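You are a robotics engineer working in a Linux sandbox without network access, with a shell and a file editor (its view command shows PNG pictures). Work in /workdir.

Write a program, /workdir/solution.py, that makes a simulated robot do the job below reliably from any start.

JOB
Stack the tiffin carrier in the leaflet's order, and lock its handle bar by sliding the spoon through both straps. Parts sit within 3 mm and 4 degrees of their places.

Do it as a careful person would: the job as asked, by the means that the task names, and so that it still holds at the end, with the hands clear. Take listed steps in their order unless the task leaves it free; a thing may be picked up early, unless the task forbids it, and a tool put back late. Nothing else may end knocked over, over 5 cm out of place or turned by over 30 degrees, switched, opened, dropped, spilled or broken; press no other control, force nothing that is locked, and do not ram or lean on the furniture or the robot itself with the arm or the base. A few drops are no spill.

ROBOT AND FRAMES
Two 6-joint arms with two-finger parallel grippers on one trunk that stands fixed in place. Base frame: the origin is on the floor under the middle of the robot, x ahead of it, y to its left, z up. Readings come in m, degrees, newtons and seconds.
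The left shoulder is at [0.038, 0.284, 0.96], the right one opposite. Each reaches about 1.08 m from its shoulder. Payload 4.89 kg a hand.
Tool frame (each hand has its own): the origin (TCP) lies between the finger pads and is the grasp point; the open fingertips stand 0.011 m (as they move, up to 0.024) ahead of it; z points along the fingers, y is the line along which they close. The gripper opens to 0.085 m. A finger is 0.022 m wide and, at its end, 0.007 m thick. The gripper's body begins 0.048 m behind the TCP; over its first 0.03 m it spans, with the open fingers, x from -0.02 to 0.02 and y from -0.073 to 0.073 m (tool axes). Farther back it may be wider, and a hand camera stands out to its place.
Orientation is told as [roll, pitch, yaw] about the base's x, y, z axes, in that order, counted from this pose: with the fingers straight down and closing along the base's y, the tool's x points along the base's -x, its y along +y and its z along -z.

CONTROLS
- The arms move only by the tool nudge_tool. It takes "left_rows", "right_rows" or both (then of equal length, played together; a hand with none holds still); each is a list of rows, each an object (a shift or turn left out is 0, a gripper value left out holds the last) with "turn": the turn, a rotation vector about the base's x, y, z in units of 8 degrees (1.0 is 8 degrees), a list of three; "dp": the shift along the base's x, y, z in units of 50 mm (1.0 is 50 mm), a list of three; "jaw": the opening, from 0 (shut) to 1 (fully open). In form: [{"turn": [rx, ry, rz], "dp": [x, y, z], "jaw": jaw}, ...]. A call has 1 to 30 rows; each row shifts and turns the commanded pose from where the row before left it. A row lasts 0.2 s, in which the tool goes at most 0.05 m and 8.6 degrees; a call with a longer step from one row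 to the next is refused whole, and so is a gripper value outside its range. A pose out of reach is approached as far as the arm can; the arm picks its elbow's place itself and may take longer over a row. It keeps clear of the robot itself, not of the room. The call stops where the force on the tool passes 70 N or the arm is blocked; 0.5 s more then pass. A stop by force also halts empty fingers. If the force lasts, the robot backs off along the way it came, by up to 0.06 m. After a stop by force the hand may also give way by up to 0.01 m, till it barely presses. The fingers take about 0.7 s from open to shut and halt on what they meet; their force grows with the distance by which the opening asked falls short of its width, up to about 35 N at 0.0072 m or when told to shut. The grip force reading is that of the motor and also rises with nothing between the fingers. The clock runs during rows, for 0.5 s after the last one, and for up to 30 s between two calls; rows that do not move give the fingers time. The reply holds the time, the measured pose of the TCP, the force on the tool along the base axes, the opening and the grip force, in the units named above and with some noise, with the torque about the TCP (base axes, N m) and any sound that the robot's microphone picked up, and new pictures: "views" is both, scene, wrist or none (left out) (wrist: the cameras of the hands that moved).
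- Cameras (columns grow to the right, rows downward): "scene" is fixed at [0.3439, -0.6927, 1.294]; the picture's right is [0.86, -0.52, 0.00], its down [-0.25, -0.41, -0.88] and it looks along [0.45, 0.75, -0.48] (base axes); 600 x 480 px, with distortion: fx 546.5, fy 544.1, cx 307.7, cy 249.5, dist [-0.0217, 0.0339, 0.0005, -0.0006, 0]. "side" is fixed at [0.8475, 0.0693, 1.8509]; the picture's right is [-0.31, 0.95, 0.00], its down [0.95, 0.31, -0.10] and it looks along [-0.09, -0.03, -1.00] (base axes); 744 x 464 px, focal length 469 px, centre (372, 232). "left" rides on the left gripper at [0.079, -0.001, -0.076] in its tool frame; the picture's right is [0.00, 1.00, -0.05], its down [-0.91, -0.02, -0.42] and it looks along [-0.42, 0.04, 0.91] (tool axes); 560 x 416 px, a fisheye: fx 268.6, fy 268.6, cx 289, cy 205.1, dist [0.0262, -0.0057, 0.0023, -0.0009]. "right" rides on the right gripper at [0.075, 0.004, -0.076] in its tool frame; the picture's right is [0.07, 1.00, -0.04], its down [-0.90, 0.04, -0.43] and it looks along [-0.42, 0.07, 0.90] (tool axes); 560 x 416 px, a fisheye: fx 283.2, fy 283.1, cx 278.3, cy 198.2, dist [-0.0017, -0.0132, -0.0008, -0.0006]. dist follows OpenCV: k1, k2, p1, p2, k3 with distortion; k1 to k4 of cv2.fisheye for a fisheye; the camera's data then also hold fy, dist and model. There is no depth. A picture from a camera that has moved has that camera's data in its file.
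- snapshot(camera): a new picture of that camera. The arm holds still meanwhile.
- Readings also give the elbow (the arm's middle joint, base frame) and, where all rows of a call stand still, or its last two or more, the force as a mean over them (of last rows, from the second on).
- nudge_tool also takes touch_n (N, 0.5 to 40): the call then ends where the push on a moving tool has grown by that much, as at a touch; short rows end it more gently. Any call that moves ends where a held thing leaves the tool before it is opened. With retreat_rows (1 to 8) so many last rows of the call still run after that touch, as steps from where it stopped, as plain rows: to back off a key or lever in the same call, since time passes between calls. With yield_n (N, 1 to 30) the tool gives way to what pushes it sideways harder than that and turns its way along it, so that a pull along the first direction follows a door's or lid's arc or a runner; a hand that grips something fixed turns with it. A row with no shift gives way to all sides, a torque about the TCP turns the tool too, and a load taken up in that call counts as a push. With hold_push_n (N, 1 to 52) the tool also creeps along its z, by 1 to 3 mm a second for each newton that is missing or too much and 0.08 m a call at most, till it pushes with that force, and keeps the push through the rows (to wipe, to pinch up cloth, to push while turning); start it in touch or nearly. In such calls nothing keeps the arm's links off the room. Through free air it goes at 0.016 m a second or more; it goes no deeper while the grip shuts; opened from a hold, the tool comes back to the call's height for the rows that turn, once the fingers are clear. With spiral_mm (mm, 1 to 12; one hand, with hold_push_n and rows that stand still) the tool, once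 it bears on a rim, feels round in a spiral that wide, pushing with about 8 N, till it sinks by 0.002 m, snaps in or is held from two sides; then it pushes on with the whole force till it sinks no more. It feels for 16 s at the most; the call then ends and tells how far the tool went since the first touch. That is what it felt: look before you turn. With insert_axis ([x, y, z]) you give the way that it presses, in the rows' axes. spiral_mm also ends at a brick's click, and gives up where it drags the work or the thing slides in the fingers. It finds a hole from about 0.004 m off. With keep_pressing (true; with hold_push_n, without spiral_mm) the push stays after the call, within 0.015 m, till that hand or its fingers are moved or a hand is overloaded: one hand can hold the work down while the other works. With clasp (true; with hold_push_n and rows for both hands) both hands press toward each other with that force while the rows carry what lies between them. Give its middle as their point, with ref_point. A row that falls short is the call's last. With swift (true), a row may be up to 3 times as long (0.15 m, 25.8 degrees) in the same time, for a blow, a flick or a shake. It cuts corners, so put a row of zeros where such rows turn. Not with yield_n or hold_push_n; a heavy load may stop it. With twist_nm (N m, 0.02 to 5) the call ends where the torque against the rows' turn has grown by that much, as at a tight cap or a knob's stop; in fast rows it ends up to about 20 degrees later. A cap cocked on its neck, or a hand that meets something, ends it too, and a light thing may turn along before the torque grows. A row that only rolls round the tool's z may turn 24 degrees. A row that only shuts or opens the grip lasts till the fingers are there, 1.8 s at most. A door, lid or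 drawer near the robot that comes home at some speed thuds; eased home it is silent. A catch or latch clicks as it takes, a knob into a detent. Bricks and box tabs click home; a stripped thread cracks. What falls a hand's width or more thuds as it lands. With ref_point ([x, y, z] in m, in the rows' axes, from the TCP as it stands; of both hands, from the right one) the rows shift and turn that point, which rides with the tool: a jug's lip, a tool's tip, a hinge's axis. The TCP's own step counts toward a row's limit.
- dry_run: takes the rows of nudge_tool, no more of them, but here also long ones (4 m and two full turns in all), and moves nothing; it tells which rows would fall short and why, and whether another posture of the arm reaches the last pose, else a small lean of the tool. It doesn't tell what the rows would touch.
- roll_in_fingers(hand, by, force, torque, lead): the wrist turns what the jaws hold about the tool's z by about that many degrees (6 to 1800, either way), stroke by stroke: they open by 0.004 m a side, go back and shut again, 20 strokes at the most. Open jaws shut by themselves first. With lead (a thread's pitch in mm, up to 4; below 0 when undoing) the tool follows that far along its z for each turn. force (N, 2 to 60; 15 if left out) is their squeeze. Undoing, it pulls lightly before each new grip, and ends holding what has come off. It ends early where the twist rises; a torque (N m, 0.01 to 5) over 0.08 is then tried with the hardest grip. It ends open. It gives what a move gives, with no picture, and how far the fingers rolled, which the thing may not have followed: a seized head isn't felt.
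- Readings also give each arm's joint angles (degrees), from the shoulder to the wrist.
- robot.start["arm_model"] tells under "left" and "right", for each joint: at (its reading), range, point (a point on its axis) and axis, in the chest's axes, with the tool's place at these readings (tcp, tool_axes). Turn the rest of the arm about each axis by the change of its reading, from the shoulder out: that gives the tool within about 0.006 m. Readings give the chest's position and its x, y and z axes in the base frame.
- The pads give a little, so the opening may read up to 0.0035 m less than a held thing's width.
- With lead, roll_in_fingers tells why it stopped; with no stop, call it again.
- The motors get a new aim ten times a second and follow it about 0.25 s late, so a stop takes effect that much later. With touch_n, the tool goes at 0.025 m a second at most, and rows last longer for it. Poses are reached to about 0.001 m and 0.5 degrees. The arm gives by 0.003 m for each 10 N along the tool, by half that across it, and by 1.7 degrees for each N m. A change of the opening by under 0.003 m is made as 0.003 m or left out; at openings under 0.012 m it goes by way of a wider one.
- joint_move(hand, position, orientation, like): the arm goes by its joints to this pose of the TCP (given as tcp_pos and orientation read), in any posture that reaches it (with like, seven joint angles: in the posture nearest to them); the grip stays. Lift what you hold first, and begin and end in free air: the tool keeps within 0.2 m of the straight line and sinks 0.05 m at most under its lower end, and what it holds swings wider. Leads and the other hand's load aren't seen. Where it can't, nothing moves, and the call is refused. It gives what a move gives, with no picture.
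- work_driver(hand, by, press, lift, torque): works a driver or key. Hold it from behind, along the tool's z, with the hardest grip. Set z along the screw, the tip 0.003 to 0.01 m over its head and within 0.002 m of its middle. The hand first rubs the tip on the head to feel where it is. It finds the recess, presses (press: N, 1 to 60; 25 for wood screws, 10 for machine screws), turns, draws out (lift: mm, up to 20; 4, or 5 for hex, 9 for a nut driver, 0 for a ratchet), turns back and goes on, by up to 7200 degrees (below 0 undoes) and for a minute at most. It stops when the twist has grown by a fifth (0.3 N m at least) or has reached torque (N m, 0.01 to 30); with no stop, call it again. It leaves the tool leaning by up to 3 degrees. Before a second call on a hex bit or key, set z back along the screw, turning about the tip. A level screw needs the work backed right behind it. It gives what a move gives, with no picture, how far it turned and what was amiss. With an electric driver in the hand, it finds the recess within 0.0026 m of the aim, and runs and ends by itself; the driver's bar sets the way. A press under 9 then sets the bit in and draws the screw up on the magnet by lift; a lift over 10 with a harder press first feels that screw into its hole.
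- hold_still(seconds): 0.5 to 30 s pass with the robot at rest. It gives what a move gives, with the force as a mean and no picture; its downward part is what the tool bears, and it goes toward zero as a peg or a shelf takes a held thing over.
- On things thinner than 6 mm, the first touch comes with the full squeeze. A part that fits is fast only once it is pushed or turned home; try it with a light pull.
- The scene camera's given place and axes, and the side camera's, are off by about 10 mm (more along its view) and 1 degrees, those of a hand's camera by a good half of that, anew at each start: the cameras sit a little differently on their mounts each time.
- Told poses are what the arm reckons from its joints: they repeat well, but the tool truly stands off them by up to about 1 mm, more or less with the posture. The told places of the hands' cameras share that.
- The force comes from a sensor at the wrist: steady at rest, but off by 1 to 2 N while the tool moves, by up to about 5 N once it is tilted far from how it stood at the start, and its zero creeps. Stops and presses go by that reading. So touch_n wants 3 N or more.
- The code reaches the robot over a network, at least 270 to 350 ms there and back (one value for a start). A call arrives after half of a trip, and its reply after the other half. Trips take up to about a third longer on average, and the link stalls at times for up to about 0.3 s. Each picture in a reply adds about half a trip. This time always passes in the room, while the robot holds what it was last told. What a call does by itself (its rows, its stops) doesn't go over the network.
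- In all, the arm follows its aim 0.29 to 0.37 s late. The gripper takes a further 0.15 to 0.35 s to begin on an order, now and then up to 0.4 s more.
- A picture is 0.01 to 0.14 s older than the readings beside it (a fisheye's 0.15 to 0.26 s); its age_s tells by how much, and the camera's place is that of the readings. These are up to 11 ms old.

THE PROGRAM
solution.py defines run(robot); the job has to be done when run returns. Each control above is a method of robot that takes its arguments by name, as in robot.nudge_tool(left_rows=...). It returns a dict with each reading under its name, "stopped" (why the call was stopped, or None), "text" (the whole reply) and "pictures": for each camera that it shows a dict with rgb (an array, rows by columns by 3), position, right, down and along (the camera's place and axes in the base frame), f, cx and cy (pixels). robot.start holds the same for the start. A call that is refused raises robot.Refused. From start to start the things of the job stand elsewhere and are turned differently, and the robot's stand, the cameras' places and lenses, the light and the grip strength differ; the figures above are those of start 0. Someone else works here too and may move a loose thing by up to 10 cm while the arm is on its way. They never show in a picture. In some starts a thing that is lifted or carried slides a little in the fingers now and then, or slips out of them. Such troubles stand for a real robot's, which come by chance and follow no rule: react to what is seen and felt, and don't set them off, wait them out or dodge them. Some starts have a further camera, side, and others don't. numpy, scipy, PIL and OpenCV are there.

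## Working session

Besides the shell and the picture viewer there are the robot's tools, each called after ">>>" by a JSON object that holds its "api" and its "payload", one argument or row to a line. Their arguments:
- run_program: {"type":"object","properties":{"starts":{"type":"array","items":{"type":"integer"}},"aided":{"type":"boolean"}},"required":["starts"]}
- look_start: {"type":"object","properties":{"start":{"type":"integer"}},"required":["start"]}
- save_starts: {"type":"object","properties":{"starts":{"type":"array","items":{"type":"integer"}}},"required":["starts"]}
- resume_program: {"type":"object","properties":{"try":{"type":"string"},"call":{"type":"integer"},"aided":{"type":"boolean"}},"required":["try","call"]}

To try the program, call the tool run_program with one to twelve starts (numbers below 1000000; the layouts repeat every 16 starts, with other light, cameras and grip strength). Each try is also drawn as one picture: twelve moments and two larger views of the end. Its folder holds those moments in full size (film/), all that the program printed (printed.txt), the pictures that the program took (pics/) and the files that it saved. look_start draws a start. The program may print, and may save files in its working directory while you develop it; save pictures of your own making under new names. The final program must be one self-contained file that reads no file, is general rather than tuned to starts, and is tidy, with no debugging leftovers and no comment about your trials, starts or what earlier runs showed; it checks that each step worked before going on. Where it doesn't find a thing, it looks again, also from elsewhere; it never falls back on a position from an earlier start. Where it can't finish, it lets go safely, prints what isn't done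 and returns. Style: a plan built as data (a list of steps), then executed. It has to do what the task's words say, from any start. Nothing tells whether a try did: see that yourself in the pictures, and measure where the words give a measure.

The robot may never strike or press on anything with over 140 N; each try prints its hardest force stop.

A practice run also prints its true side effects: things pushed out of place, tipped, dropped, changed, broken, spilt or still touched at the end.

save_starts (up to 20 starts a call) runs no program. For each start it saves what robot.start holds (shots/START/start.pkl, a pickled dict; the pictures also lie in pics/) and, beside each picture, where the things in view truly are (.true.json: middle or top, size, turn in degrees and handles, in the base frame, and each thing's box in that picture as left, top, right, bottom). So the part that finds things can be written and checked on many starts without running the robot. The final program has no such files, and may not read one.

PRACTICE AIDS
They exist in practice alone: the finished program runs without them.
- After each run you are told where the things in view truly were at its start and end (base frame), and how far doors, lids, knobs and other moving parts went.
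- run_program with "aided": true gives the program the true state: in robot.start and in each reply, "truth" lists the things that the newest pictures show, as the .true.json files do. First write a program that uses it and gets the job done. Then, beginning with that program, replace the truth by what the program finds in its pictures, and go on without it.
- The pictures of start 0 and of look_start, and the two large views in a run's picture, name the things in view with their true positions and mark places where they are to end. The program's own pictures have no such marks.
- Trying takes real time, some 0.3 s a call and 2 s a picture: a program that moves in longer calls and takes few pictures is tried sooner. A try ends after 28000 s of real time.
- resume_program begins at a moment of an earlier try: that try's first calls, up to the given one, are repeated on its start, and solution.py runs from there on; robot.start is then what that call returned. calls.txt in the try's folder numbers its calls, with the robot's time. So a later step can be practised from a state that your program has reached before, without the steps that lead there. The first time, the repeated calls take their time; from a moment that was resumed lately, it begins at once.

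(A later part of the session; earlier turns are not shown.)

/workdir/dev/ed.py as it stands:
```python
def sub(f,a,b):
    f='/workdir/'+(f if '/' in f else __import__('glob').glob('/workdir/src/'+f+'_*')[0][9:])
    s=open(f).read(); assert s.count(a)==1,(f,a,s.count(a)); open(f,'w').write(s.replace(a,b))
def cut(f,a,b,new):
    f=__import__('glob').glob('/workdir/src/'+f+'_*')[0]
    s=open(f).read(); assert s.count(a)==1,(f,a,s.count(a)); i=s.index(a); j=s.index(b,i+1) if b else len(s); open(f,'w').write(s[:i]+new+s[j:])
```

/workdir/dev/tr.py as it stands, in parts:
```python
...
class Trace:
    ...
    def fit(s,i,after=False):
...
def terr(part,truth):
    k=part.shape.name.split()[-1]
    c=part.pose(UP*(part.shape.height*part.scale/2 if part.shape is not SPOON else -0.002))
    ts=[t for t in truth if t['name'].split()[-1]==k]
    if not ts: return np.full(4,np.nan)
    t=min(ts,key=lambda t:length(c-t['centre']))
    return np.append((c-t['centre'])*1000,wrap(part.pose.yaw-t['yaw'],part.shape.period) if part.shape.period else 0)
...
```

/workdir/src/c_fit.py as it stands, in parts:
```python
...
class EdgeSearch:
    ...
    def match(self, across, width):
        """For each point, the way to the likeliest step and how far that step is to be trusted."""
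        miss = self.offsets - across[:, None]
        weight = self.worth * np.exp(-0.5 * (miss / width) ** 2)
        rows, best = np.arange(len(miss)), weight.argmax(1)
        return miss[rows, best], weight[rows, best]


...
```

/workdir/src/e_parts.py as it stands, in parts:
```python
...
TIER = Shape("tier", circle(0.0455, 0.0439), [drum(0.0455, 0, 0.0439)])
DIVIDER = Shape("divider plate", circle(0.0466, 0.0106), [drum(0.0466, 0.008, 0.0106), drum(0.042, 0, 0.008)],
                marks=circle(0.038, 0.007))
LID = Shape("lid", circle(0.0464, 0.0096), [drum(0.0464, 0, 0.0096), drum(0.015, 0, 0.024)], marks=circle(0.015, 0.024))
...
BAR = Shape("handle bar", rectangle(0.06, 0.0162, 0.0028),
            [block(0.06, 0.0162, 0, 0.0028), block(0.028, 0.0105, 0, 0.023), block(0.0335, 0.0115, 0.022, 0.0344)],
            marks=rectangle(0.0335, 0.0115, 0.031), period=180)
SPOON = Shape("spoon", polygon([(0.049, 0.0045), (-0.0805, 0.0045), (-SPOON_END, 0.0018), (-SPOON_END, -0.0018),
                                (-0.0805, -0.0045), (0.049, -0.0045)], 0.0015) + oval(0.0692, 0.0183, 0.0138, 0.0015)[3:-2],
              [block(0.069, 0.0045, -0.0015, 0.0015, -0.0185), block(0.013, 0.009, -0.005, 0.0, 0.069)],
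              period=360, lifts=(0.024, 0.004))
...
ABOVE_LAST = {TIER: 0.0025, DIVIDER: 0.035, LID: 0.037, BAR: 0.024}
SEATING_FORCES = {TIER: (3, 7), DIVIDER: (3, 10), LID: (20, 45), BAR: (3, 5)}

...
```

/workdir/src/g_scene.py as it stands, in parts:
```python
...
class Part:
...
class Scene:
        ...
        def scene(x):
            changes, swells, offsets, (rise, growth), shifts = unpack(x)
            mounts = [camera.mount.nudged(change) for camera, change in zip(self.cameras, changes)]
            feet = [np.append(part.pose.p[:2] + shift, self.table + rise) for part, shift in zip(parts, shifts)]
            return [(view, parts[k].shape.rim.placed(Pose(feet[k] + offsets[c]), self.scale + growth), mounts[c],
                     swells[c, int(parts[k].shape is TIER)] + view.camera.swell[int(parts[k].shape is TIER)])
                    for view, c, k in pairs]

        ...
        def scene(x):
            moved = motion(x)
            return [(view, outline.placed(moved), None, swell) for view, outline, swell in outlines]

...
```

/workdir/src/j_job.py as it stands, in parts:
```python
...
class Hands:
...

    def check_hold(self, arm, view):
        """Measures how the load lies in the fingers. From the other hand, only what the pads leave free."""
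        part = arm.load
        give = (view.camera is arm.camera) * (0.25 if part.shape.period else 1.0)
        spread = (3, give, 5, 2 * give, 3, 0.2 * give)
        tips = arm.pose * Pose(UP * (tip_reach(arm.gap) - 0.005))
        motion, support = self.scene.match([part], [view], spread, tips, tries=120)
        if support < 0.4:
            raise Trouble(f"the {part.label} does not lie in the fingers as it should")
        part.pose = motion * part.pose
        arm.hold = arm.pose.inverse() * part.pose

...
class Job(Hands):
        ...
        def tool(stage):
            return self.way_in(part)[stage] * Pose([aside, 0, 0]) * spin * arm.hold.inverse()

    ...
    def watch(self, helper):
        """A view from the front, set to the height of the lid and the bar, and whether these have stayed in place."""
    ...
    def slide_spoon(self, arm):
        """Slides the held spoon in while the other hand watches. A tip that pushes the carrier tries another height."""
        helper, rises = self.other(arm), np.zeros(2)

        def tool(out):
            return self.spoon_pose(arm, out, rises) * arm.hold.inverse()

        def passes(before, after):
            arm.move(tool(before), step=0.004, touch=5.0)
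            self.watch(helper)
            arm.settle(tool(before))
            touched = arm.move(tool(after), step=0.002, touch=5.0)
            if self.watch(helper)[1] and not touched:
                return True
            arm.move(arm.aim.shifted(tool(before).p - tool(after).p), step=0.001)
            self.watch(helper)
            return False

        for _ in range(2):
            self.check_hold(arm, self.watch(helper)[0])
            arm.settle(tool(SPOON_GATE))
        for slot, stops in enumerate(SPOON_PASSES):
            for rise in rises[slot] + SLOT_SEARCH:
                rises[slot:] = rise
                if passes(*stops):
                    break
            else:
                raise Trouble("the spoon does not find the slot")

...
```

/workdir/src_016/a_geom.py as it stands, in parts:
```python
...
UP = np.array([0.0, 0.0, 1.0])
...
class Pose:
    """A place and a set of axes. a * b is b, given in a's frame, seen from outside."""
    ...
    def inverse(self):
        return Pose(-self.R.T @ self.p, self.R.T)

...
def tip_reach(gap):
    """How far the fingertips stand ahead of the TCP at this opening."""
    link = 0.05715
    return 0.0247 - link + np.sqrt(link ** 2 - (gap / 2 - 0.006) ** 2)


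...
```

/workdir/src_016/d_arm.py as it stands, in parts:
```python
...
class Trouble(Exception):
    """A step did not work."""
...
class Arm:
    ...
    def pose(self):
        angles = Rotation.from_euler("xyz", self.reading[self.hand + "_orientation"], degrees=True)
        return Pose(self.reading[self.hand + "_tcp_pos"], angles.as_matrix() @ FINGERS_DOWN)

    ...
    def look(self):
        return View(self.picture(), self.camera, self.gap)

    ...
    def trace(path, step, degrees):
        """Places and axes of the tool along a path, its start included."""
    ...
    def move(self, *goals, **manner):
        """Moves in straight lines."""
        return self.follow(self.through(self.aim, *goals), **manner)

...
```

>>> {"api": "run_program", "payload": {
  "starts": [208,209,210,212,213,214,216,217,218,219,221,223],
  "aided": true
}}

```text
start 208: the program ran to its end; ended at 671 s after 303 calls; force stops 0; side effects: none; picture: runs/022_start208/film.png
truly, at the start (base frame, m): tiffin carrier frame middle [0.748, 0.074, 0.842], turned 179.0 degrees; tomato rice tier middle [0.641, 0.178, 0.766], turned -81.0 degrees; divider plate middle [0.877, 0.23, 0.75], turned -90.0 degrees; lemon rice tier middle [0.741, -0.207, 0.766], turned -96.0 degrees; divider plate middle [0.844, 0.38, 0.75], turned -149.0 degrees; green beans tier middle [0.673, -0.095, 0.766], turned -20.0 degrees; divider plate middle [0.887, 0.057, 0.75], turned 178.0 degrees; curd rice tier middle [0.628, 0.368, 0.766], turned 33.0 degrees; tiffin carrier lid middle [0.913, -0.072, 0.756], turned 101.0 degrees; handle bar middle [0.726, 0.354, 0.762], turned 93.0 degrees; locking spoon middle [0.857, -0.336, 0.767], turned -153.0 degrees; wooden spoon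 rest middle [0.864, -0.335, 0.755], turned -171.0 degrees
truly, at the end (base frame, m): tiffin carrier frame middle [0.752, 0.072, 0.842], turned -90.0 degrees; tomato rice tier middle [0.752, 0.072, 0.769], turned -141.0 degrees; divider plate middle [0.752, 0.071, 0.825], turned -120.0 degrees; lemon rice tier middle [0.751, 0.072, 0.806], turned 9.0 degrees; divider plate middle [0.752, 0.071, 0.862], turned 151.0 degrees; green beans tier middle [0.752, 0.072, 0.844], turned 38.0 degrees; divider plate middle [0.751, 0.072, 0.788], turned 149.0 degrees; curd rice tier middle [0.752, 0.072, 0.881], turned -29.0 degrees; tiffin carrier lid middle [0.752, 0.072, 0.908], turned 176.0 degrees; handle bar middle [0.753, 0.071, 0.937], turned 90.0 degrees; locking spoon middle [0.752, 0.057, 0.924], turned -90.0 degrees
The tiffin carrier is stacked and locked.

start 209: the program ran to its end; ended at 760 s after 349 calls; force stops 0; side effects: none; picture: runs/022_start209/film.png
truly, at the start (base frame, m): tiffin carrier frame middle [0.821, 0.096, 0.847], turned -94.0 degrees; tomato rice tier middle [0.702, -0.045, 0.77], turned 3.0 degrees; divider plate middle [0.849, 0.237, 0.753], turned -101.0 degrees; lemon rice tier middle [0.664, 0.314, 0.77], turned -165.0 degrees; divider plate middle [0.89, 0.359, 0.753], turned -164.0 degrees; green beans tier middle [0.664, 0.086, 0.77], turned -130.0 degrees; divider plate middle [0.839, -0.051, 0.753], turned -12.0 degrees; curd rice tier middle [0.634, -0.214, 0.77], turned 42.0 degrees; tiffin carrier lid middle [0.837, -0.198, 0.76], turned -91.0 degrees; handle bar middle [0.847, 0.509, 0.765], turned 171.0 degrees; locking spoon middle [0.819, -0.322, 0.772], turned 157.0 degrees;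 wooden spoon rest middle [0.821, -0.323, 0.759], turned 157.0 degrees
truly, at the end (base frame, m): tiffin carrier frame middle [0.762, 0.05, 0.847], turned -90.0 degrees; tomato rice tier middle [0.761, 0.049, 0.773], turned 47.0 degrees; divider plate middle [0.761, 0.049, 0.829], turned -131.0 degrees; lemon rice tier middle [0.762, 0.05, 0.811], turned 119.0 degrees; divider plate middle [0.761, 0.049, 0.867], turned 136.0 degrees; green beans tier middle [0.761, 0.049, 0.848], turned 170.0 degrees; divider plate middle [0.762, 0.05, 0.792], turned 18.0 degrees; curd rice tier middle [0.761, 0.049, 0.886], turned 87.0 degrees; tiffin carrier lid middle [0.761, 0.05, 0.914], turned -33.0 degrees; handle bar middle [0.762, 0.049, 0.943], turned 90.0 degrees; locking spoon middle [0.761, 0.035, 0.93], turned -89.0 degrees
Could not put on the lid: the fingers missed the lid.
The tiffin carrier is stacked and locked.

start 210: the program ran to its end; ended at 667 s after 302 calls; force stops 0; side effects: none; picture: runs/022_start210/film.png
truly, at the start (base frame, m): tiffin carrier frame middle [0.85, 0.128, 0.839], turned 164.0 degrees; tomato rice tier middle [0.706, -0.027, 0.762], turned 14.0 degrees; divider plate middle [0.828, 0.265, 0.745], turned -161.0 degrees; lemon rice tier middle [0.639, 0.339, 0.762], turned -111.0 degrees; divider plate middle [0.815, 0.38, 0.745], turned -70.0 degrees; green beans tier middle [0.649, 0.164, 0.762], turned 25.0 degrees; divider plate middle [0.877, -0.063, 0.745], turned 179.0 degrees; curd rice tier middle [0.671, -0.165, 0.762], turned 90.0 degrees; tiffin carrier lid middle [0.929, -0.164, 0.752], turned 161.0 degrees; handle bar middle [0.748, 0.465, 0.757], turned -156.0 degrees; locking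 spoon middle [0.9, -0.31, 0.762], turned -151.0 degrees
truly, at the end (base frame, m): tiffin carrier frame middle [0.749, 0.098, 0.839], turned 100.0 degrees; tomato rice tier middle [0.749, 0.099, 0.765], turned 56.0 degrees; divider plate middle [0.749, 0.098, 0.784], turned -167.0 degrees; lemon rice tier middle [0.749, 0.098, 0.803], turned -175.0 degrees; divider plate middle [0.749, 0.098, 0.859], turned -121.0 degrees; green beans tier middle [0.749, 0.098, 0.841], turned -25.0 degrees; divider plate middle [0.75, 0.099, 0.821], turned -110.0 degrees; curd rice tier middle [0.75, 0.099, 0.878], turned 146.0 degrees; tiffin carrier lid middle [0.749, 0.1, 0.906], turned -128.0 degrees; handle bar middle [0.75, 0.098, 0.935], turned 99.0 degrees; locking spoon middle [0.752, 0.084, 0.922], turned -80.0 degrees
The tiffin carrier is stacked and locked.

start 212: the program ran to its end; ended at 761 s after 332 calls; force stops 0; side effects: none; picture: runs/022_start212/film.png
truly, at the start (base frame, m): tiffin carrier frame middle [0.826, 0.041, 0.835], turned -104.0 degrees; tomato rice tier middle [0.751, -0.18, 0.759], turned -119.0 degrees; divider plate middle [0.882, 0.214, 0.743], turned 27.0 degrees; lemon rice tier middle [0.706, 0.317, 0.759], turned 80.0 degrees; divider plate middle [0.815, 0.352, 0.743], turned 9.0 degrees; green beans tier middle [0.754, 0.22, 0.759], turned -98.0 degrees; divider plate middle [0.93, -0.107, 0.743], turned -74.0 degrees; curd rice tier middle [0.721, -0.005, 0.759], turned -98.0 degrees; tiffin carrier lid middle [0.897, -0.23, 0.749], turned -85.0 degrees; handle bar middle [0.694, 0.439, 0.755], turned -1.0 degrees; locking spoon middle [0.81, -0.338, 0.759], turned -177.0 degrees
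truly, at the end (base frame, m): tiffin carrier frame middle [0.72, 0.11, 0.835], turned -90.0 degrees; tomato rice tier middle [0.721, 0.11, 0.762], turned -57.0 degrees; divider plate middle [0.721, 0.11, 0.781], turned -3.0 degrees; lemon rice tier middle [0.721, 0.11, 0.8], turned 20.0 degrees; divider plate middle [0.72, 0.11, 0.818], turned -36.0 degrees; green beans tier middle [0.721, 0.111, 0.837], turned -173.0 degrees; divider plate middle [0.721, 0.112, 0.856], turned -29.0 degrees; curd rice tier middle [0.721, 0.111, 0.875], turned -54.0 degrees; tiffin carrier lid middle [0.721, 0.111, 0.902], turned -26.0 degrees; handle bar middle [0.721, 0.111, 0.931], turned -90.0 degrees; locking spoon middle [0.72, 0.096, 0.918], turned -90.0 degrees
Could not stack the fourth tier: the tier slipped out of the fingers.
The tiffin carrier is stacked and locked.

start 213: the program ran to its end; ended at 731 s after 323 calls; force stops 0; side effects: none; picture: runs/022_start213/film.png
truly, at the start (base frame, m): tiffin carrier frame middle [0.91, 0.048, 0.834], turned 166.0 degrees; tomato rice tier middle [0.661, -0.235, 0.755], turned -93.0 degrees; divider plate middle [0.879, 0.235, 0.737], turned -92.0 degrees; lemon rice tier middle [0.691, -0.12, 0.755], turned -75.0 degrees; divider plate middle [0.798, 0.404, 0.737], turned -93.0 degrees; green beans tier middle [0.716, 0.227, 0.755], turned 46.0 degrees; divider plate middle [0.894, -0.107, 0.737], turned -102.0 degrees; curd rice tier middle [0.766, 0.092, 0.755], turned 43.0 degrees; tiffin carrier lid middle [0.915, -0.273, 0.744], turned -104.0 degrees; handle bar middle [0.912, 0.553, 0.75], turned 138.0 degrees; locking spoon middle [0.792, -0.387, 0.756], turned -161.0 degrees
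truly, at the end (base frame, m): tiffin carrier frame middle [0.789, -0.02, 0.834], turned 89.0 degrees; tomato rice tier middle [0.789, -0.019, 0.758], turned -55.0 degrees; divider plate middle [0.79, -0.02, 0.816], turned -126.0 degrees; lemon rice tier middle [0.79, -0.02, 0.797], turned -18.0 degrees; divider plate middle [0.789, -0.021, 0.855], turned -154.0 degrees; green beans tier middle [0.79, -0.02, 0.836], turned -30.0 degrees; divider plate middle [0.789, -0.02, 0.777], turned -89.0 degrees; curd rice tier middle [0.79, -0.02, 0.875], turned 43.0 degrees; tiffin carrier lid middle [0.79, -0.02, 0.904], turned -46.0 degrees; handle bar middle [0.79, -0.02, 0.934], turned 89.0 degrees; locking spoon middle [0.79, -0.036, 0.92], turned -91.0 degrees
Could not stand the frame within reach: the frame is not where it was.
The tiffin carrier is stacked and locked.

start 214: the program ran to its end; ended at 695 s after 314 calls; force stops 0; side effects: none; picture: runs/022_start214/film.png
truly, at the start (base frame, m): tiffin carrier frame middle [0.915, 0.117, 0.842], turned 174.0 degrees; tomato rice tier middle [0.805, -0.029, 0.765], turned -135.0 degrees; divider plate middle [0.721, 0.289, 0.748], turned -86.0 degrees; lemon rice tier middle [0.661, 0.113, 0.765], turned 87.0 degrees; divider plate middle [0.89, 0.346, 0.748], turned -122.0 degrees; green beans tier middle [0.821, -0.428, 0.765], turned 48.0 degrees; divider plate middle [0.927, -0.082, 0.748], turned -107.0 degrees; curd rice tier middle [0.651, 0.469, 0.765], turned -22.0 degrees; tiffin carrier lid middle [0.907, -0.199, 0.755], turned 118.0 degrees; handle bar middle [0.883, 0.463, 0.76], turned -2.0 degrees; locking spoon middle [0.725, -0.246, 0.764], turned -148.0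 degrees; wooden spoon rest middle [0.732, -0.243, 0.753], turned -166.0 degrees
truly, at the end (base frame, m): tiffin carrier frame middle [0.702, -0.109, 0.842], turned 91.0 degrees; tomato rice tier middle [0.702, -0.109, 0.768], turned -44.0 degrees; divider plate middle [0.702, -0.109, 0.825], turned -115.0 degrees; lemon rice tier middle [0.702, -0.109, 0.806], turned 29.0 degrees; divider plate middle [0.702, -0.11, 0.863], turned 176.0 degrees; green beans tier middle [0.703, -0.109, 0.844], turned 139.0 degrees; divider plate middle [0.702, -0.108, 0.787], turned -16.0 degrees; curd rice tier middle [0.703, -0.11, 0.882], turned -95.0 degrees; tiffin carrier lid middle [0.702, -0.109, 0.909], turned 180.0 degrees; handle bar middle [0.702, -0.109, 0.938], turned -88.0 degrees; locking spoon middle [0.703, -0.125, 0.925], turned -88.0 degrees; wooden spoon rest middle [0.732, -0.244, 0.753], turned -166.0 degrees
The tiffin carrier is stacked and locked.

start 216: the program ran to its end; ended at 925 s after 410 calls; force stops 0; side effects: none; picture: runs/022_start216/film.png
truly, at the start (base frame, m): tiffin carrier frame middle [0.803, 0.132, 0.85], turned -100.0 degrees; tomato rice tier middle [0.699, -0.191, 0.772], turned -144.0 degrees; divider plate middle [0.934, 0.306, 0.755], turned 18.0 degrees; lemon rice tier middle [0.942, 0.104, 0.772], turned 2.0 degrees; divider plate middle [0.952, 0.448, 0.755], turned -72.0 degrees; green beans tier middle [0.69, 0.031, 0.772], turned 156.0 degrees; divider plate middle [0.822, -0.048, 0.755], turned 80.0 degrees; curd rice tier middle [0.771, 0.273, 0.772], turned -106.0 degrees; tiffin carrier lid middle [0.982, -0.157, 0.762], turned 169.0 degrees; handle bar middle [0.748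, 0.423, 0.767], turned 39.0 degrees; locking spoon middle [0.882, -0.31, 0.773], turned -175.0 degrees; wooden spoon rest middle [0.884, -0.31, 0.761], turned -175.0 degrees
truly, at the end (base frame, m): tiffin carrier frame middle [0.751, 0.07, 0.85], turned -90.0 degrees; tomato rice tier middle [0.751, 0.07, 0.775], turned -58.0 degrees; divider plate middle [0.75, 0.071, 0.832], turned -26.0 degrees; lemon rice tier middle [0.751, 0.07, 0.813], turned 3.0 degrees; divider plate middle [0.75, 0.07, 0.871], turned -133.0 degrees; green beans tier middle [0.751, 0.07, 0.852], turned 171.0 degrees; divider plate middle [0.752, 0.07, 0.794], turned 109.0 degrees; curd rice tier middle [0.751, 0.071, 0.89], turned -165.0 degrees; tiffin carrier lid middle [0.751, 0.072, 0.918], turned -116.0 degrees; handle bar middle [0.751, 0.071, 0.948], turned -89.0 degrees; locking spoon middle [0.751, 0.056, 0.935], turned -91.0 degrees
Could not stack the first tier: the tier is not where it was.
Could not slide the spoon through both straps: the spoon does not lie in the straps.
The tiffin carrier is stacked and locked.

start 217: the program ran to its end; ended at 676 s after 298 calls; force stops 0; side effects: none; picture: runs/022_start217/film.png
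truly, at the start (base frame, m): tiffin carrier frame middle [0.829, 0.059, 0.839], turned 53.0 degrees; tomato rice tier middle [0.696, 0.341, 0.763], turned 46.0 degrees; divider plate middle [0.857, 0.248, 0.747], turned -111.0 degrees; lemon rice tier middle [0.683, 0.039, 0.763], turned -68.0 degrees; divider plate middle [0.86, 0.434, 0.747], turned 44.0 degrees; green beans tier middle [0.681, 0.165, 0.763], turned -155.0 degrees; divider plate middle [0.849, -0.106, 0.747], turned 9.0 degrees; curd rice tier middle [0.704, -0.152, 0.763], turned 26.0 degrees; tiffin carrier lid middle [0.91, -0.238, 0.753], turned -70.0 degrees; handle bar middle [0.707, 0.449, 0.759], turned 30.0 degrees; locking spoon middle [0.9, -0.337, 0.764], turned -158.0 degrees; wooden spoon rest middle [0.901, -0.336, 0.752], turned -158.0 degrees
truly, at the end (base frame, m): tiffin carrier frame middle [0.788, 0.012, 0.839], turned 90.0 degrees; tomato rice tier middle [0.789, 0.011, 0.766], turned -13.0 degrees; divider plate middle [0.789, 0.011, 0.822], turned -141.0 degrees; lemon rice tier middle [0.789, 0.011, 0.803], turned -129.0 degrees; divider plate middle [0.789, 0.011, 0.859], turned -16.0 degrees; green beans tier middle [0.79, 0.011, 0.841], turned 144.0 degrees; divider plate middle [0.789, 0.012, 0.785], turned 55.0 degrees; curd rice tier middle [0.789, 0.012, 0.878], turned 74.0 degrees; tiffin carrier lid middle [0.789, 0.012, 0.905], turned -8.0 degrees; handle bar middle [0.789, 0.011, 0.934], turned -89.0 degrees; locking spoon middle [0.79, -0.004, 0.921], turned -90.0 degrees
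The tiffin carrier is stacked and locked.

start 218: the program ran to its end; ended at 667 s after 309 calls; force stops 0; side effects: none; picture: runs/022_start218/film.png
truly, at the start (base frame, m): tiffin carrier frame middle [0.911, 0.044, 0.846], turned -146.0 degrees; tomato rice tier middle [0.699, -0.073, 0.767], turned 4.0 degrees; divider plate middle [0.857, 0.223, 0.749], turned -80.0 degrees; lemon rice tier middle [0.652, 0.253, 0.767], turned 176.0 degrees; divider plate middle [0.877, 0.415, 0.749], turned 175.0 degrees; green beans tier middle [0.684, 0.114, 0.767], turned -171.0 degrees; divider plate middle [0.853, -0.129, 0.749], turned -126.0 degrees; curd rice tier middle [0.685, -0.224, 0.767], turned -87.0 degrees; tiffin carrier lid middle [0.817, -0.279, 0.756], turned 84.0 degrees; handle bar middle [0.757, 0.498, 0.762], turned 91.0 degrees; locking spoon middle [0.885, -0.363, 0.767], turned -172.0 degrees; wooden spoon rest middle [0.887, -0.362, 0.755], turned -172.0 degrees
truly, at the end (base frame, m): tiffin carrier frame middle [0.79, 0.01, 0.846], turned -90.0 degrees; tomato rice tier middle [0.789, 0.01, 0.769], turned 62.0 degrees; divider plate middle [0.79, 0.01, 0.828], turned -111.0 degrees; lemon rice tier middle [0.791, 0.01, 0.809], turned 99.0 degrees; divider plate middle [0.791, 0.01, 0.867], turned 116.0 degrees; green beans tier middle [0.79, 0.01, 0.848], turned 128.0 degrees; divider plate middle [0.79, 0.009, 0.789], turned -96.0 degrees; curd rice tier middle [0.79, 0.011, 0.887], turned -29.0 degrees; tiffin carrier lid middle [0.791, 0.011, 0.915], turned 144.0 degrees; handle bar middle [0.791, 0.01, 0.945], turned -90.0 degrees; locking spoon middle [0.79, -0.005, 0.932], turned -91.0 degrees
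The tiffin carrier is stacked and locked.

start 219: the program ran to its end; ended at 751 s after 328 calls; force stops 0; side effects: none; picture: runs/022_start219/film.png
truly, at the start (base frame, m): tiffin carrier frame middle [0.853, -0.057, 0.834], turned -23.0 degrees; tomato rice tier middle [0.76, -0.293, 0.757], turned 73.0 degrees; divider plate middle [0.83, 0.213, 0.74], turned 170.0 degrees; lemon rice tier middle [0.684, 0.274, 0.757], turned -47.0 degrees; divider plate middle [0.969, 0.258, 0.74], turned 118.0 degrees; green beans tier middle [0.679, 0.126, 0.757], turned -163.0 degrees; divider plate middle [0.911, -0.219, 0.74], turned 81.0 degrees; curd rice tier middle [0.693, -0.055, 0.757], turned -87.0 degrees; tiffin carrier lid middle [0.9, -0.35, 0.747], turned -84.0 degrees; handle bar middle [0.826, 0.368, 0.752], turned 104.0 degrees; locking spoon middle [0.861, -0.445, 0.756], turned 174.0 degrees; wooden spoon rest middle [0.863, -0.445, 0.745], turned 174.0 degrees
truly, at the end (base frame, m): tiffin carrier frame middle [0.8, -0.001, 0.834], turned 90.0 degrees; tomato rice tier middle [0.8, -0.001, 0.76], turned 148.0 degrees; divider plate middle [0.799, -0.001, 0.778], turned 141.0 degrees; lemon rice tier middle [0.8, -0.002, 0.798], turned -121.0 degrees; divider plate middle [0.8, -0.001, 0.855], turned 73.0 degrees; green beans tier middle [0.8, -0.002, 0.836], turned 137.0 degrees; divider plate middle [0.801, -0.001, 0.816], turned 113.0 degrees; curd rice tier middle [0.801, -0.002, 0.874], turned -41.0 degrees; tiffin carrier lid middle [0.8, -0.001, 0.901], turned -8.0 degrees; handle bar middle [0.8, -0.001, 0.931], turned 91.0 degrees; locking spoon middle [0.8, -0.017, 0.918], turned -91.0 degrees
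Could not stack the fourth tier: the tier is not where it was.
The tiffin carrier is stacked and locked.

start 221: the program ran to its end; ended at 769 s after 347 calls; force stops 0; side effects: none; picture: runs/022_start221/film.png
truly, at the start (base frame, m): tiffin carrier frame middle [0.754, 0.057, 0.837], turned -17.0 degrees; tomato rice tier middle [0.751, 0.405, 0.762], turned 166.0 degrees; divider plate middle [0.92, 0.17, 0.746], turned 133.0 degrees; lemon rice tier middle [0.803, -0.093, 0.762], turned 121.0 degrees; divider plate middle [0.937, 0.441, 0.746], turned 7.0 degrees; green beans tier middle [0.715, 0.235, 0.762], turned -72.0 degrees; divider plate middle [0.953, -0.075, 0.746], turned 149.0 degrees; curd rice tier middle [0.801, -0.224, 0.762], turned 143.0 degrees; tiffin carrier lid middle [0.917, -0.247, 0.752], turned -60.0 degrees; handle bar middle [0.813, 0.535, 0.757], turned 17.0 degrees; locking spoon middle [0.908, -0.338, 0.764], turned 92.0 degrees; wooden spoon rest middle [0.936, -0.334, 0.752], turned 173.0 degrees
truly, at the end (base frame, m): tiffin carrier frame middle [0.75, 0.061, 0.837], turned -90.0 degrees; tomato rice tier middle [0.751, 0.06, 0.765], turned 77.0 degrees; divider plate middle [0.751, 0.061, 0.783], turned 103.0 degrees; lemon rice tier middle [0.751, 0.061, 0.802], turned 150.0 degrees; divider plate middle [0.752, 0.061, 0.857], turned -52.0 degrees; green beans tier middle [0.751, 0.061, 0.839], turned -146.0 degrees; divider plate middle [0.751, 0.061, 0.82], turned 178.0 degrees; curd rice tier middle [0.751, 0.061, 0.876], turned -154.0 degrees; tiffin carrier lid middle [0.751, 0.061, 0.902], turned 1.0 degrees; handle bar middle [0.751, 0.062, 0.931], turned -89.0 degrees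; locking spoon middle [0.751, 0.045, 0.918], turned -89.0 degrees
The tiffin carrier is stacked and locked.

start 223: the program ran to its end; ended at 863 s after 364 calls; force stops 0; side effects: tier curd rice on the floor; picture: runs/022_start223/film.png
truly, at the start (base frame, m): tiffin carrier frame middle [0.854, -0.123, 0.84], turned 42.0 degrees; tomato rice tier middle [0.674, -0.065, 0.762], turned -88.0 degrees; divider plate middle [0.917, 0.073, 0.745], turned -86.0 degrees; lemon rice tier middle [0.676, -0.378, 0.762], turned 146.0 degrees; divider plate middle [0.837, 0.236, 0.745], turned -53.0 degrees; green beans tier middle [0.659, -0.2, 0.762], turned 90.0 degrees; divider plate middle [0.858, -0.256, 0.745], turned -114.0 degrees; curd rice tier middle [0.66, 0.097, 0.762], turned 0.0 degrees; tiffin carrier lid middle [0.867, -0.391, 0.751], turned -165.0 degrees; handle bar middle [0.715, 0.31, 0.757], turned 159.0 degrees; locking spoon middle [0.811, -0.55, 0.763], turned -173.0 degrees; wooden spoon rest middle [0.813, -0.55, 0.751], turned -173.0 degrees
truly, at the end (base frame, m): 
Could not stand the frame within reach: the frame is not where it was.
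Could not stack the fourth tier: the tier slipped out of the fingers.
Could not stack the fourth tier: the tier is not in its seat.
Could not stack the fourth tier: the tier is not in its seat.
Could not stack the fourth tier: the tier is not in its seat.
Could not stack the fourth tier: the tier is not in its seat.
Not done: stack the fourth tier; put on the lid; put the handle bar over the straps; slide the spoon through both straps; push the spoon home; take the hands clear.
```

```bash
cd /workdir/dev && grep -B7 -A3 "left the tool" ../runs/022_start223/log.txt | cut -c1-190; echo; grep -B6 -A12 "TROUBLE thread" ../runs/022_start216/log.txt | sed -E 's/\[-?0.0 -?0.0 -?0.0\] //g; s/ +/ /g; s/moved //' | cut -c1-150; cut -c1-200 /tmp/kj | grep -E "FAIL|REACH|Error"; wc -l /tmp/kj; python - <<'E'
from tr import *
T=Trace('022_start223')
for m in T.D['moves']:
    if 520<m[2]<560: print(m)
E
```

```text
  516   is_seated True [-0.4 -0.3 0.4]
  516 stack tier
  516 take tier left lean0 
  521   fit48 locate tier [64] sup 0.91 moved [-0.1 -0.0 0.0] [0.0 0.0 0.0] err [-1.1 0.5 -0.5] yaw 0.0 tilt 0.0/0
  526   lower False [0.5 -0.2 -0.4] F [0.3, 0.0, 0.7]
  528   open_to 3.5
  530   fit49 check_hold tier [65] sup 0.96 moved [0.1 0.4 0.2] [-0.2 -0.6 0.0] err [-0.4 1.0 -0.7] yaw 0.0 tilt 0.4/0
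  533   STOP left stopped in row 5 (left hand): the held thing left the tool; the commanded pose is now the measured one [] [0.7, 0.5, 0.2]
  533   TROUBLE stack the tier slipped out of the fingers
  533 recover
  533 let_go left

 744 fit79 watch lid [87] sup 0.71 [-0.0 0.0 -0.4] err [0.1 0.2 -0.5] yaw 0.0 tilt 0.0/0
 744 watch True F [0.1, -0.3, -1.2] spoon err [-0.2 18.7 -0.0] yaw 0.0 tilt 0.2/1
 744 let_go right
 746 STOP right None ['heard: thud'] [0.3, -0.3, -0.6]
 754 fit80 follow_pile frame [88] sup 0.69 [-0.1 -0.6 0.0] [0.0 0.0 0.4] err [0.4 0.3 -0.1] yaw 1.3 tilt 0.0/0
 754 fit81 measure_spoon spoon [88] sup 0.12 [-0.4 1.7 0.0] err [0.7 135.0 181.2] yaw 0.3 tilt 0.0/1
 754 TROUBLE thread_spoon the spoon does not lie in the straps
 754 recover
 754 overview 
 820 fit82 follow_pile frame [101] sup 0.84 [-0.3 0.7 0.0] [0.0 0.0 -0.9] err [0.1 1.0 -0.1] yaw 0.4 tilt 0.0/0
 820 thread_spoon
 834 fit83 follow_pile frame [102] sup 0.65 [0.3 -0.5 0.0] [0.0 0.0 -0.9] err [0.4 0.5 -0.1] yaw -0.6 tilt 0.0/0
 834 take spoon right lean0 
 838 fit84 locate spoon [103] sup 0.79 [0.7 1.2 -0.3] [0.0 0.0 1.1] err [0.2 1.2 -0.2] yaw 0.1 tilt 0.0/1
 845 lower False [0.2 0.1 -2.0] F [-0.3, 0.2, 0.2]
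 849 open_to 8.7
 856 fit85 watch lid [104] sup 0.69 [0.0 1.7 -0.3] err [0.0 1.5 -0.5] yaw 0.0 tilt 0.0/0
 856 watch True F [-0.3, 0.2, -1.3] spoon err [0.3 0.7 -2.4] yaw -0.1 tilt 0.2/1
 856 fit86 check_hold spoon [104] sup 0.80 [0.0 0.2 2.2] [-0.9 0.0 0.0] err [0.3 0.9 -0.2] yaw -0.1 tilt 1.0/1
0 [0.74 0.03] fL tR^ dL16 FAIL stack the first divider plate: the fingers do not find the divider plate at its height | 30 calls 77 s cpu 3
1 [0.75 0.  ] fL tR^ dR8 FAIL stack the first divider plate: the fingers do not find the divider plate at its height | 29 calls 71 s cpu 3
2 [0.77 0.05] fL tR^ dL34 FAIL stack the first divider plate: the fingers do not find the divider plate at its height | 30 calls 76 s cpu 3
3 [0.69 0.09] fL tR^ dR FAIL stack the first divider plate: the fingers do not find the divider plate at its height | 29 calls 70 s cpu 3
4 [0.7  0.12] fL^ tL^ dL FAIL stack the first divider plate: the fingers do not find the divider plate at its height | 28 calls 72 s cpu 3
5 [0.8 0. ] fL8e tL^ dR FAIL stack the first divider plate: the fingers do not find the divider plate at its height | 30 calls 79 s cpu 3
6 [ 0.79 -0.01] tR^ fL tL^ dR8 FAIL stack the first divider plate: the fingers do not find the divider plate at its height | 41 calls 109 s cpu 3
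7 [ 0.77 -0.04] fRe tL^ dR FAIL stack the first divider plate: the fingers do not find the divider plate at its height | 31 calls 80 s cpu 2
8 [0.72 0.11] fL tL8^ dR FAIL stack the first divider plate: the fingers do not find the divider plate at its height | 29 calls 74 s cpu 3
9 [0.79 0.01] fL tR^ dR FAIL stack the first divider plate: the fingers do not find the divider plate at its height | 29 calls 70 s cpu 3
10 [0.79 0.01] fL8 tR^ dR FAIL stack the first divider plate: the fingers do not find the divider plate at its height | 29 calls 74 s cpu 3
11 [0.8 0. ] tR fLe tL^ dL FAIL stack the first divider plate: the fingers do not find the divider plate at its height | 39 calls 93 s cpu 4
12 [0.67 0.17] fRe^ tR^ dL FAIL stack the first divider plate: the fingers do not find the divider plate at its height | 32 calls 87 s cpu 3
13 [0.65 0.02] fL tL^ dR16 FAIL stack the first divider plate: the fingers do not find the divider plate at its height | 29 calls 74 s cpu 3
14 [0.68 0.07] fLe tR^ dL FAIL stack the first divider plate: the fingers do not find the divider plate at its height | 31 calls 80 s cpu 3
15 [ 0.79 -0.01] fRe tR^ dL FAIL stack the first divider plate: the fingers do not find the divider plate at its height | 30 calls 78 s cpu 3
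0 [0.74 0.09] fL tL^ dL FAIL stack the first divider plate: the fingers do not find the divider plate at its height | 28 calls 69 s cpu 2
1 [0.73 0.1 ] tL^ fLe^ tR^ dR FAIL stack the first divider plate: the fingers do not find the divider plate at its height | 39 calls 99 s cpu 4
2 [0.77 0.05] fLe tR^ dR FAIL stack the first divider plate: the fingers do not find the divider plate at its height | 30 calls 74 s cpu 3
3 [0.69 0.15] fL tR^ dL FAIL stack the first divider plate: the fingers do not find the divider plate at its height | 30 calls 76 s cpu 3
4 [0.69 0.11] fL tR^ dL FAIL stack the first divider plate: the fingers do not find the divider plate at its height | 30 calls 77 s cpu 3
5 [0.8 0. ] fR16e tL^ dR FAIL stack the first divider plate: the fingers do not find the divider plate at its height | 31 calls 82 s cpu 3
6 [0.71 0.  ] fLe^ tL^ dR8 FAIL stack the first divider plate: the fingers do not find the divider plate at its height | 30 calls 80 s cpu 3
7 [ 0.76 -0.06] fR tR^ dR8 FAIL stack the first divider plate: the fingers do not find the divider plate at its height | 28 calls 71 s cpu 3
8 [0.839 0.131] FAIL stand the frame within reach: the green beans tier is out of reach | 2 calls 4 s cpu 0
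9 [0.78 0.03] fLe tL^ dR FAIL stack the first divider plate: the fingers do not find the divider plate at its height | 30 calls 75 s cpu 2
10 [0.79 0.01] tR fL16 tR^ dR FAIL stack the first divider plate: the fingers do not find the divider plate at its height | 39 calls 94 s cpu 4
11 [ 0.79 -0.02] fR8 tR^ dR FAIL stack the first divider plate: the fingers do not find the divider plate at its height | 28 calls 67 s cpu 2
12 [ 0.77 -0.05] fRe tL^ dR FAIL stack the first divider plate: the fingers do not find the divider plate at its height | 31 calls 80 s cpu 2
13 [0.76 0.06] fL tR^ dL FAIL stack the first divider plate: the fingers do not find the divider plate at its height | 30 calls 77 s cpu 3
14 [0.72 0.08] fL tR^ dL FAIL stack the first divider plate: the fingers do not find the divider plate at its height | 30 calls 76 s cpu 2
15 [0.8 0. ] fRe tL^ dL8 FAIL stack the first divider plate: the fingers do not find the divider plate at its height | 30 calls 76 s cpu 3
0 [0.74 0.09] fL tL^ dL FAIL stack the first divider plate: the fingers do not find the divider plate at its height | 28 calls 66 s cpu 2
1 [ 0.64 -0.03] fL^ tL^ dR8 FAIL stack the first divider plate: the fingers do not find the divider plate at its height | 31 calls 84 s cpu 4
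2 [0.74 0.08] fL tL^ dR FAIL stack the first divider plate: the fingers do not find the divider plate at its height | 29 calls 70 s cpu 3
3 [0.76 0.06] fLe tL^ dR FAIL stack the first divider plate: the fingers do not find the divider plate at its height | 30 calls 76 s cpu 3
4 [0.8 0. ] fL8e tL^ dR FAIL stack the first divider plate: the fingers do not find the divider plate at its height | 30 calls 75 s cpu 2
5 [ 0.76 -0.07] fL8e^ tR^ dR16 FAIL stack the first divider plate: the fingers do not find the divider plate at its height | 30 calls 82 s cpu 3
6 [0.79 0.01] tR^ fL16 tL^ dR16 FAIL stack the first divider plate: the fingers do not find the divider plate at its height | 39 calls 100 s cpu 3
7 [ 0.74 -0.03] fL tL^ dL FAIL stack the first divider plate: the fingers do not find the divider plate at its height | 30 calls 78 s cpu 3
8 [ 0.7  -0.06] fLe^ tR^ dR FAIL stack the first divider plate: the fingers do not find the divider plate at its height | 30 calls 77 s cpu 3
9 [0.76 0.06] tL^ fL tL^ dR FAIL stack the first divider plate: the fingers do not find the divider plate at its height | 38 calls 91 s cpu 4
10 [0.78 0.03] fLe tL^ dR FAIL stack the first divider plate: the fingers do not find the divider plate at its height | 30 calls 76 s cpu 3
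11 [0.76 0.06] fR8 tR^ dL FAIL stack the first divider plate: the fingers do not find the divider plate at its height | 31 calls 82 s cpu 2
12 [ 0.77 -0.05] fR tL^ dR FAIL stack the first divider plate: the fingers do not find the divider plate at its height | 30 calls 79 s cpu 2
13 [0.774 0.031] FAIL clear the spoon off the other parts: the locking spoon is out of reach | 2 calls 4 s cpu 0
14 [0.74 0.05] fL tL^ dL FAIL stack the first divider plate: the fingers do not find the divider plate at its height | 28 calls 66 s cpu 3
15 [ 0.78 -0.02] fRe tR^ dL8 FAIL stack the first divider plate: the fingers do not find the divider plate at its height | 30 calls 76 s cpu 3
48 /tmp/kj
('take', 'left', 522.8, array([0.636, 0.058, 0.831]), array([0.636, 0.059, 0.831]))
('lower', 'left', 526.2, array([0.636, 0.058, 0.795]), array([0.637, 0.058, 0.795]))
('lift', 'left', 530.4, array([0.637, 0.058, 0.855]), array([0.636, 0.059, 0.855]))
('let_go', 'left', 537.3, array([0.637, 0.058, 0.995]), array([0.636, 0.058, 0.996]))
('overview', 'left', 542.5, array([0.633, 0.324, 1.085]), array([0.633, 0.324, 1.085]))
('overview', 'left', 546.5, array([0.749, 0.399, 1.065]), array([0.749, 0.399, 1.066]))
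('overview', 'left', 550.7, array([0.739, 0.264, 1.039]), array([0.74 , 0.263, 1.04 ]))
('overview', 'left', 555.1, array([0.739, 0.059, 1.065]), array([0.738, 0.059, 1.065]))
```

View /workdir/runs/022_start223/film.png

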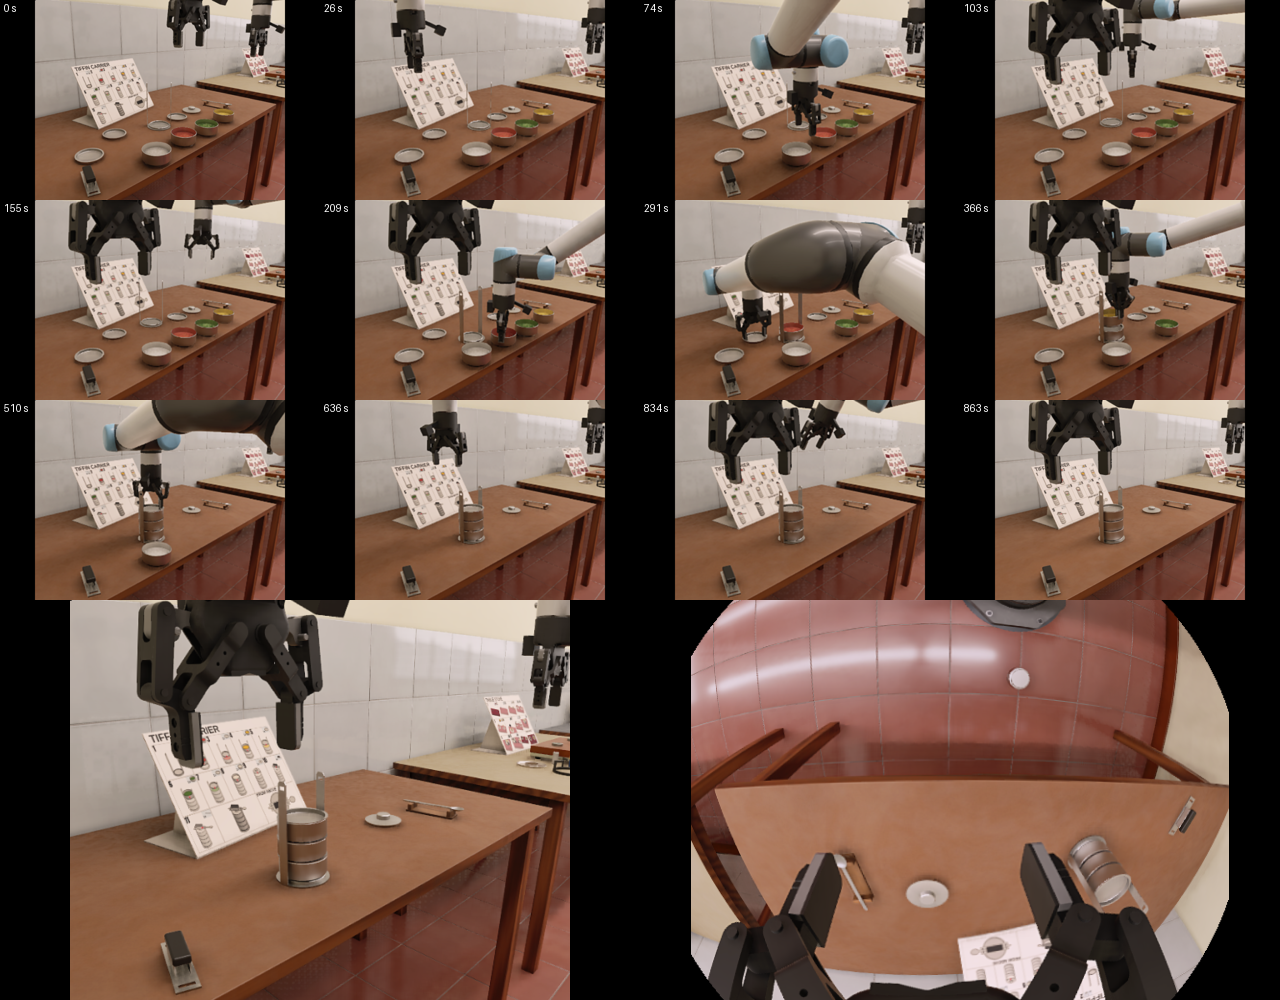

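```bash
cd /workdir/dev && ./L 022_start216 668 746 | cut -c1-150; python tr.py 022_start216 '[81,82,87]' 3 0.9
```

```text
 677 lower True [0.1 -0.9 -0.6]
 677 let_go left
 684 fit68 follow_pile frame [79] sup 0.83 [-0.2 0.1 0.0] err [0.3 0.6 -0.1] yaw 0.1 
 684 fit69 is_seated bar [79] sup 0.68 [0.3 -0.9 -0.2] [-0.3 0.1 0.2] err [0.6 0.9 -0.5] yaw 0.4 tilt 0.3/0
 684 is_seated True [0.3 -0.9 -0.2]
 684 thread_spoon
 692 fit70 follow_pile frame [80] sup 0.67 [0.2 -0.1 0.0] [0.0 0.0 0.7] err [0.5 0.6 -0.1] yaw 0.9 
 692 take spoon right lean0 
 697 fit71 locate spoon [81] sup 0.86 [-0.7 -0.7 0.0] [0.0 0.0 -0.7] err [1.3 0.3 -1.0] yaw 0.3 tilt 0.0/1
 703 lower False [-0.6 0.1 -1.1]
 707 open_to 8.7
 716 fit72 watch lid [82] sup 0.76 [0.0 -0.0 -0.3] err [0.1 -0.1 -0.5] 
 716 watch True
 716 fit73 hold spoon [82] sup 0.61 [0.0 -0.8 -0.0] [-0.2 -0.0 -0.0] err [-0.3 22.2 -1.2] yaw -0.3 tilt 0.2/0
 719 fit74 watch lid [83] sup 0.75 [-0.0 0.2 -0.4] err [0.1 0.1 -0.6] 
 719 watch True
 719 fit75 hold spoon [83] sup 0.64 [0.0 -3.6 0.6] [-0.4 -0.0 -0.0] err [0.1 18.1 -0.2] yaw -0.4 tilt 0.6/0
 724 fit76 watch lid [84] sup 0.77 [-0.0 0.1 -0.5] err [0.1 0.1 -0.6] 
 724 watch True
 730 fit77 watch lid [85] sup 0.76 [0.0 -0.1 -0.5] err [0.1 0.1 -0.6] 
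 730 watch True
 736 fit78 watch lid [86] sup 0.76 [-0.0 0.1 -0.4] err [0.1 0.1 -0.6] 
 736 watch True
 741 settle [-0.6 0.3 -0.2]
 744 fit79 watch lid [87] sup 0.71 [-0.0 0.0 -0.4] err [0.1 0.2 -0.5] 
 744 watch True
 744 let_go right
 746 STOP right None ['heard: thud'] [0.3, -0.3, -0.6]
```

View /workdir/dev/m1.png

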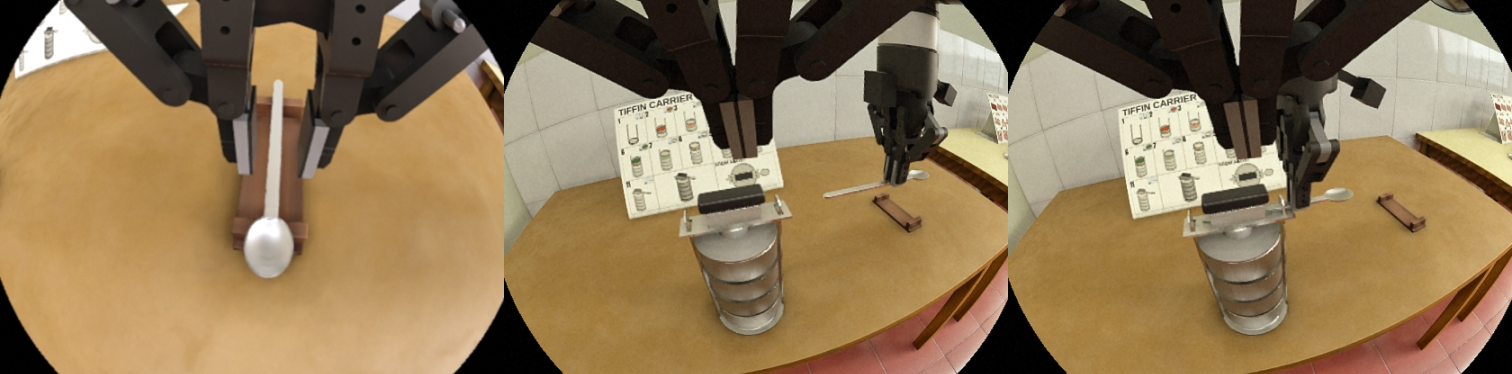

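```bash
cd /workdir/dev && python - <<'E'
from ed import *
sub('e','''SEATING_FORCES = ''','''PLAY_IN_FINGERS = {**dict.fromkeys((TIER, DIVIDER, LID), (3, 1, 5, 2, 3, 0.2)),
                   BAR: (5, 0.25, 5, 0.5, 3, 0.05), SPOON: (15, 0.25, 1, 0, 1, 0.05)}
SEATING_FORCES = ''')
cut('j','    def check_hold','        if support < 0.4:\n            raise Trouble(f"the {part.label} does not lie','''    def check_hold(self, arm, view, spread=None):
        """Measures how the load lies in the fingers."""
        part = arm.load
        tips = arm.pose * Pose(UP * (tip_reach(arm.gap) - 0.005))
        motion, support = self.scene.match([part], [view], spread or PLAY_IN_FINGERS[part.shape], tips, tries=120)
''')
sub('j','''        def passes(before, after):
            arm.move(tool(before), step=0.004, touch=5.0)
            self.watch(helper)
''','''        def check_length():
            self.check_hold(arm, arm.look(), (15, 0, 0, 0, 0, 0))
            if arm.grip.tool.p[0] - arm.hold.inverse().p[0] > 0.008:
                raise Trouble("too little of the spoon stands out of the fingers")

        def passes(before, after):
            arm.move(tool(before), step=0.004, touch=5.0)
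            check_length()
            self.watch(helper)
''')
sub('j','''            self.check_hold(arm, self.watch(helper)[0])
''','''            check_length()
            self.check_hold(arm, self.watch(helper)[0])
''')
sub('e','SPOON: (15, 0.25, 1, 0, 1, 0.05)}','SPOON: (1, 0, 4, 0, 3, 0)}')
E
cat > t36.py <<'E'
from tr import *
np.set_printoptions(precision=1)
for f in sorted(glob.glob('/workdir/runs/01[24]*/trace.pkl')):
    run=f.split('/')[-2]; T=Trace(run); sc=T.S
    for i,f in enumerate(T.fits):
        if f['state'][f['parts'][0]][0]=='spoon' and f['who']=='check_hold' and T.fits[i-1]['who']=='locate':
          for j in (i,i+1,i+2):
            if j>=len(T.fits) or T.fits[j]['state'][T.fits[j]['parts'][0]][0]!='spoon': continue
            P,V,f=T.fit(j); p=P[0]; v=V[0]; piv=Pose(*f['pivot'])
            if j==i: hold=v.tool.inverse()*p.pose
            out=[]
            for d in (0,-0.024,0.01,0.024):
                p.pose=v.tool*hold*Pose([d,0,0])
                m,s=sc.match([p],[v],(15,0,0,0,0,0),piv,tries=120); q=Part(p.shape,m*p.pose,p.scale)
                out.append('%.2f %.1f'%(s,terr(q,sum([v.truth for v in V],[]))[:3]@q.pose.R[:,0]))
            print(run,j,'bowl side %+d'%np.sign(hold.R[0,0]),out,'z %.1f'%terr(q,v.truth)[2])
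E
python t36.py; grep -h -A1 "take spoon" ../runs/02[12]*/log.txt | grep take | awk '{print $4,$5}' | sort | uniq -c
```

```text
014_start32 68 bowl side +1 ['0.74 -0.5', '0.74 -0.5', '0.74 -0.5', '0.74 -0.5'] z 0.1
014_start32 70 bowl side +1 ['0.76 -0.6', '0.77 -0.7', '0.76 -0.6', '0.76 -0.6'] z -0.9
014_start33 75 bowl side +1 ['0.68 -1.7', '0.67 -1.7', '0.68 -1.7', '0.67 -1.7'] z -4.8
014_start33 77 bowl side +1 ['0.71 -2.8', '0.72 -39.0', '0.71 -2.8', '0.70 -2.7'] z -4.5
014_start42 91 bowl side +1 ['0.74 -1.0', '0.73 -38.7', '0.74 -0.9', '0.74 -1.0'] z -2.6
014_start42 93 bowl side +1 ['0.66 -1.1', '0.69 -39.3', '0.66 -1.1', '0.67 -1.1'] z -3.0
014_start45 1 bowl side -1 ['0.42 6.7', '0.40 -30.1', '0.42 6.7', '0.42 39.2'] z -2.5
     28 right lean0Traceback (most recent call last):
  File "/workdir/dev/t36.py", line 9, in <module>
    P,V,f=T.fit(j); p=P[0]; v=V[0]; piv=Pose(*f['pivot'])
                                        ~~~~^^^^^^^^^^^^^
TypeError: load.Pose() argument after * must be an iterable, not NoneType
```

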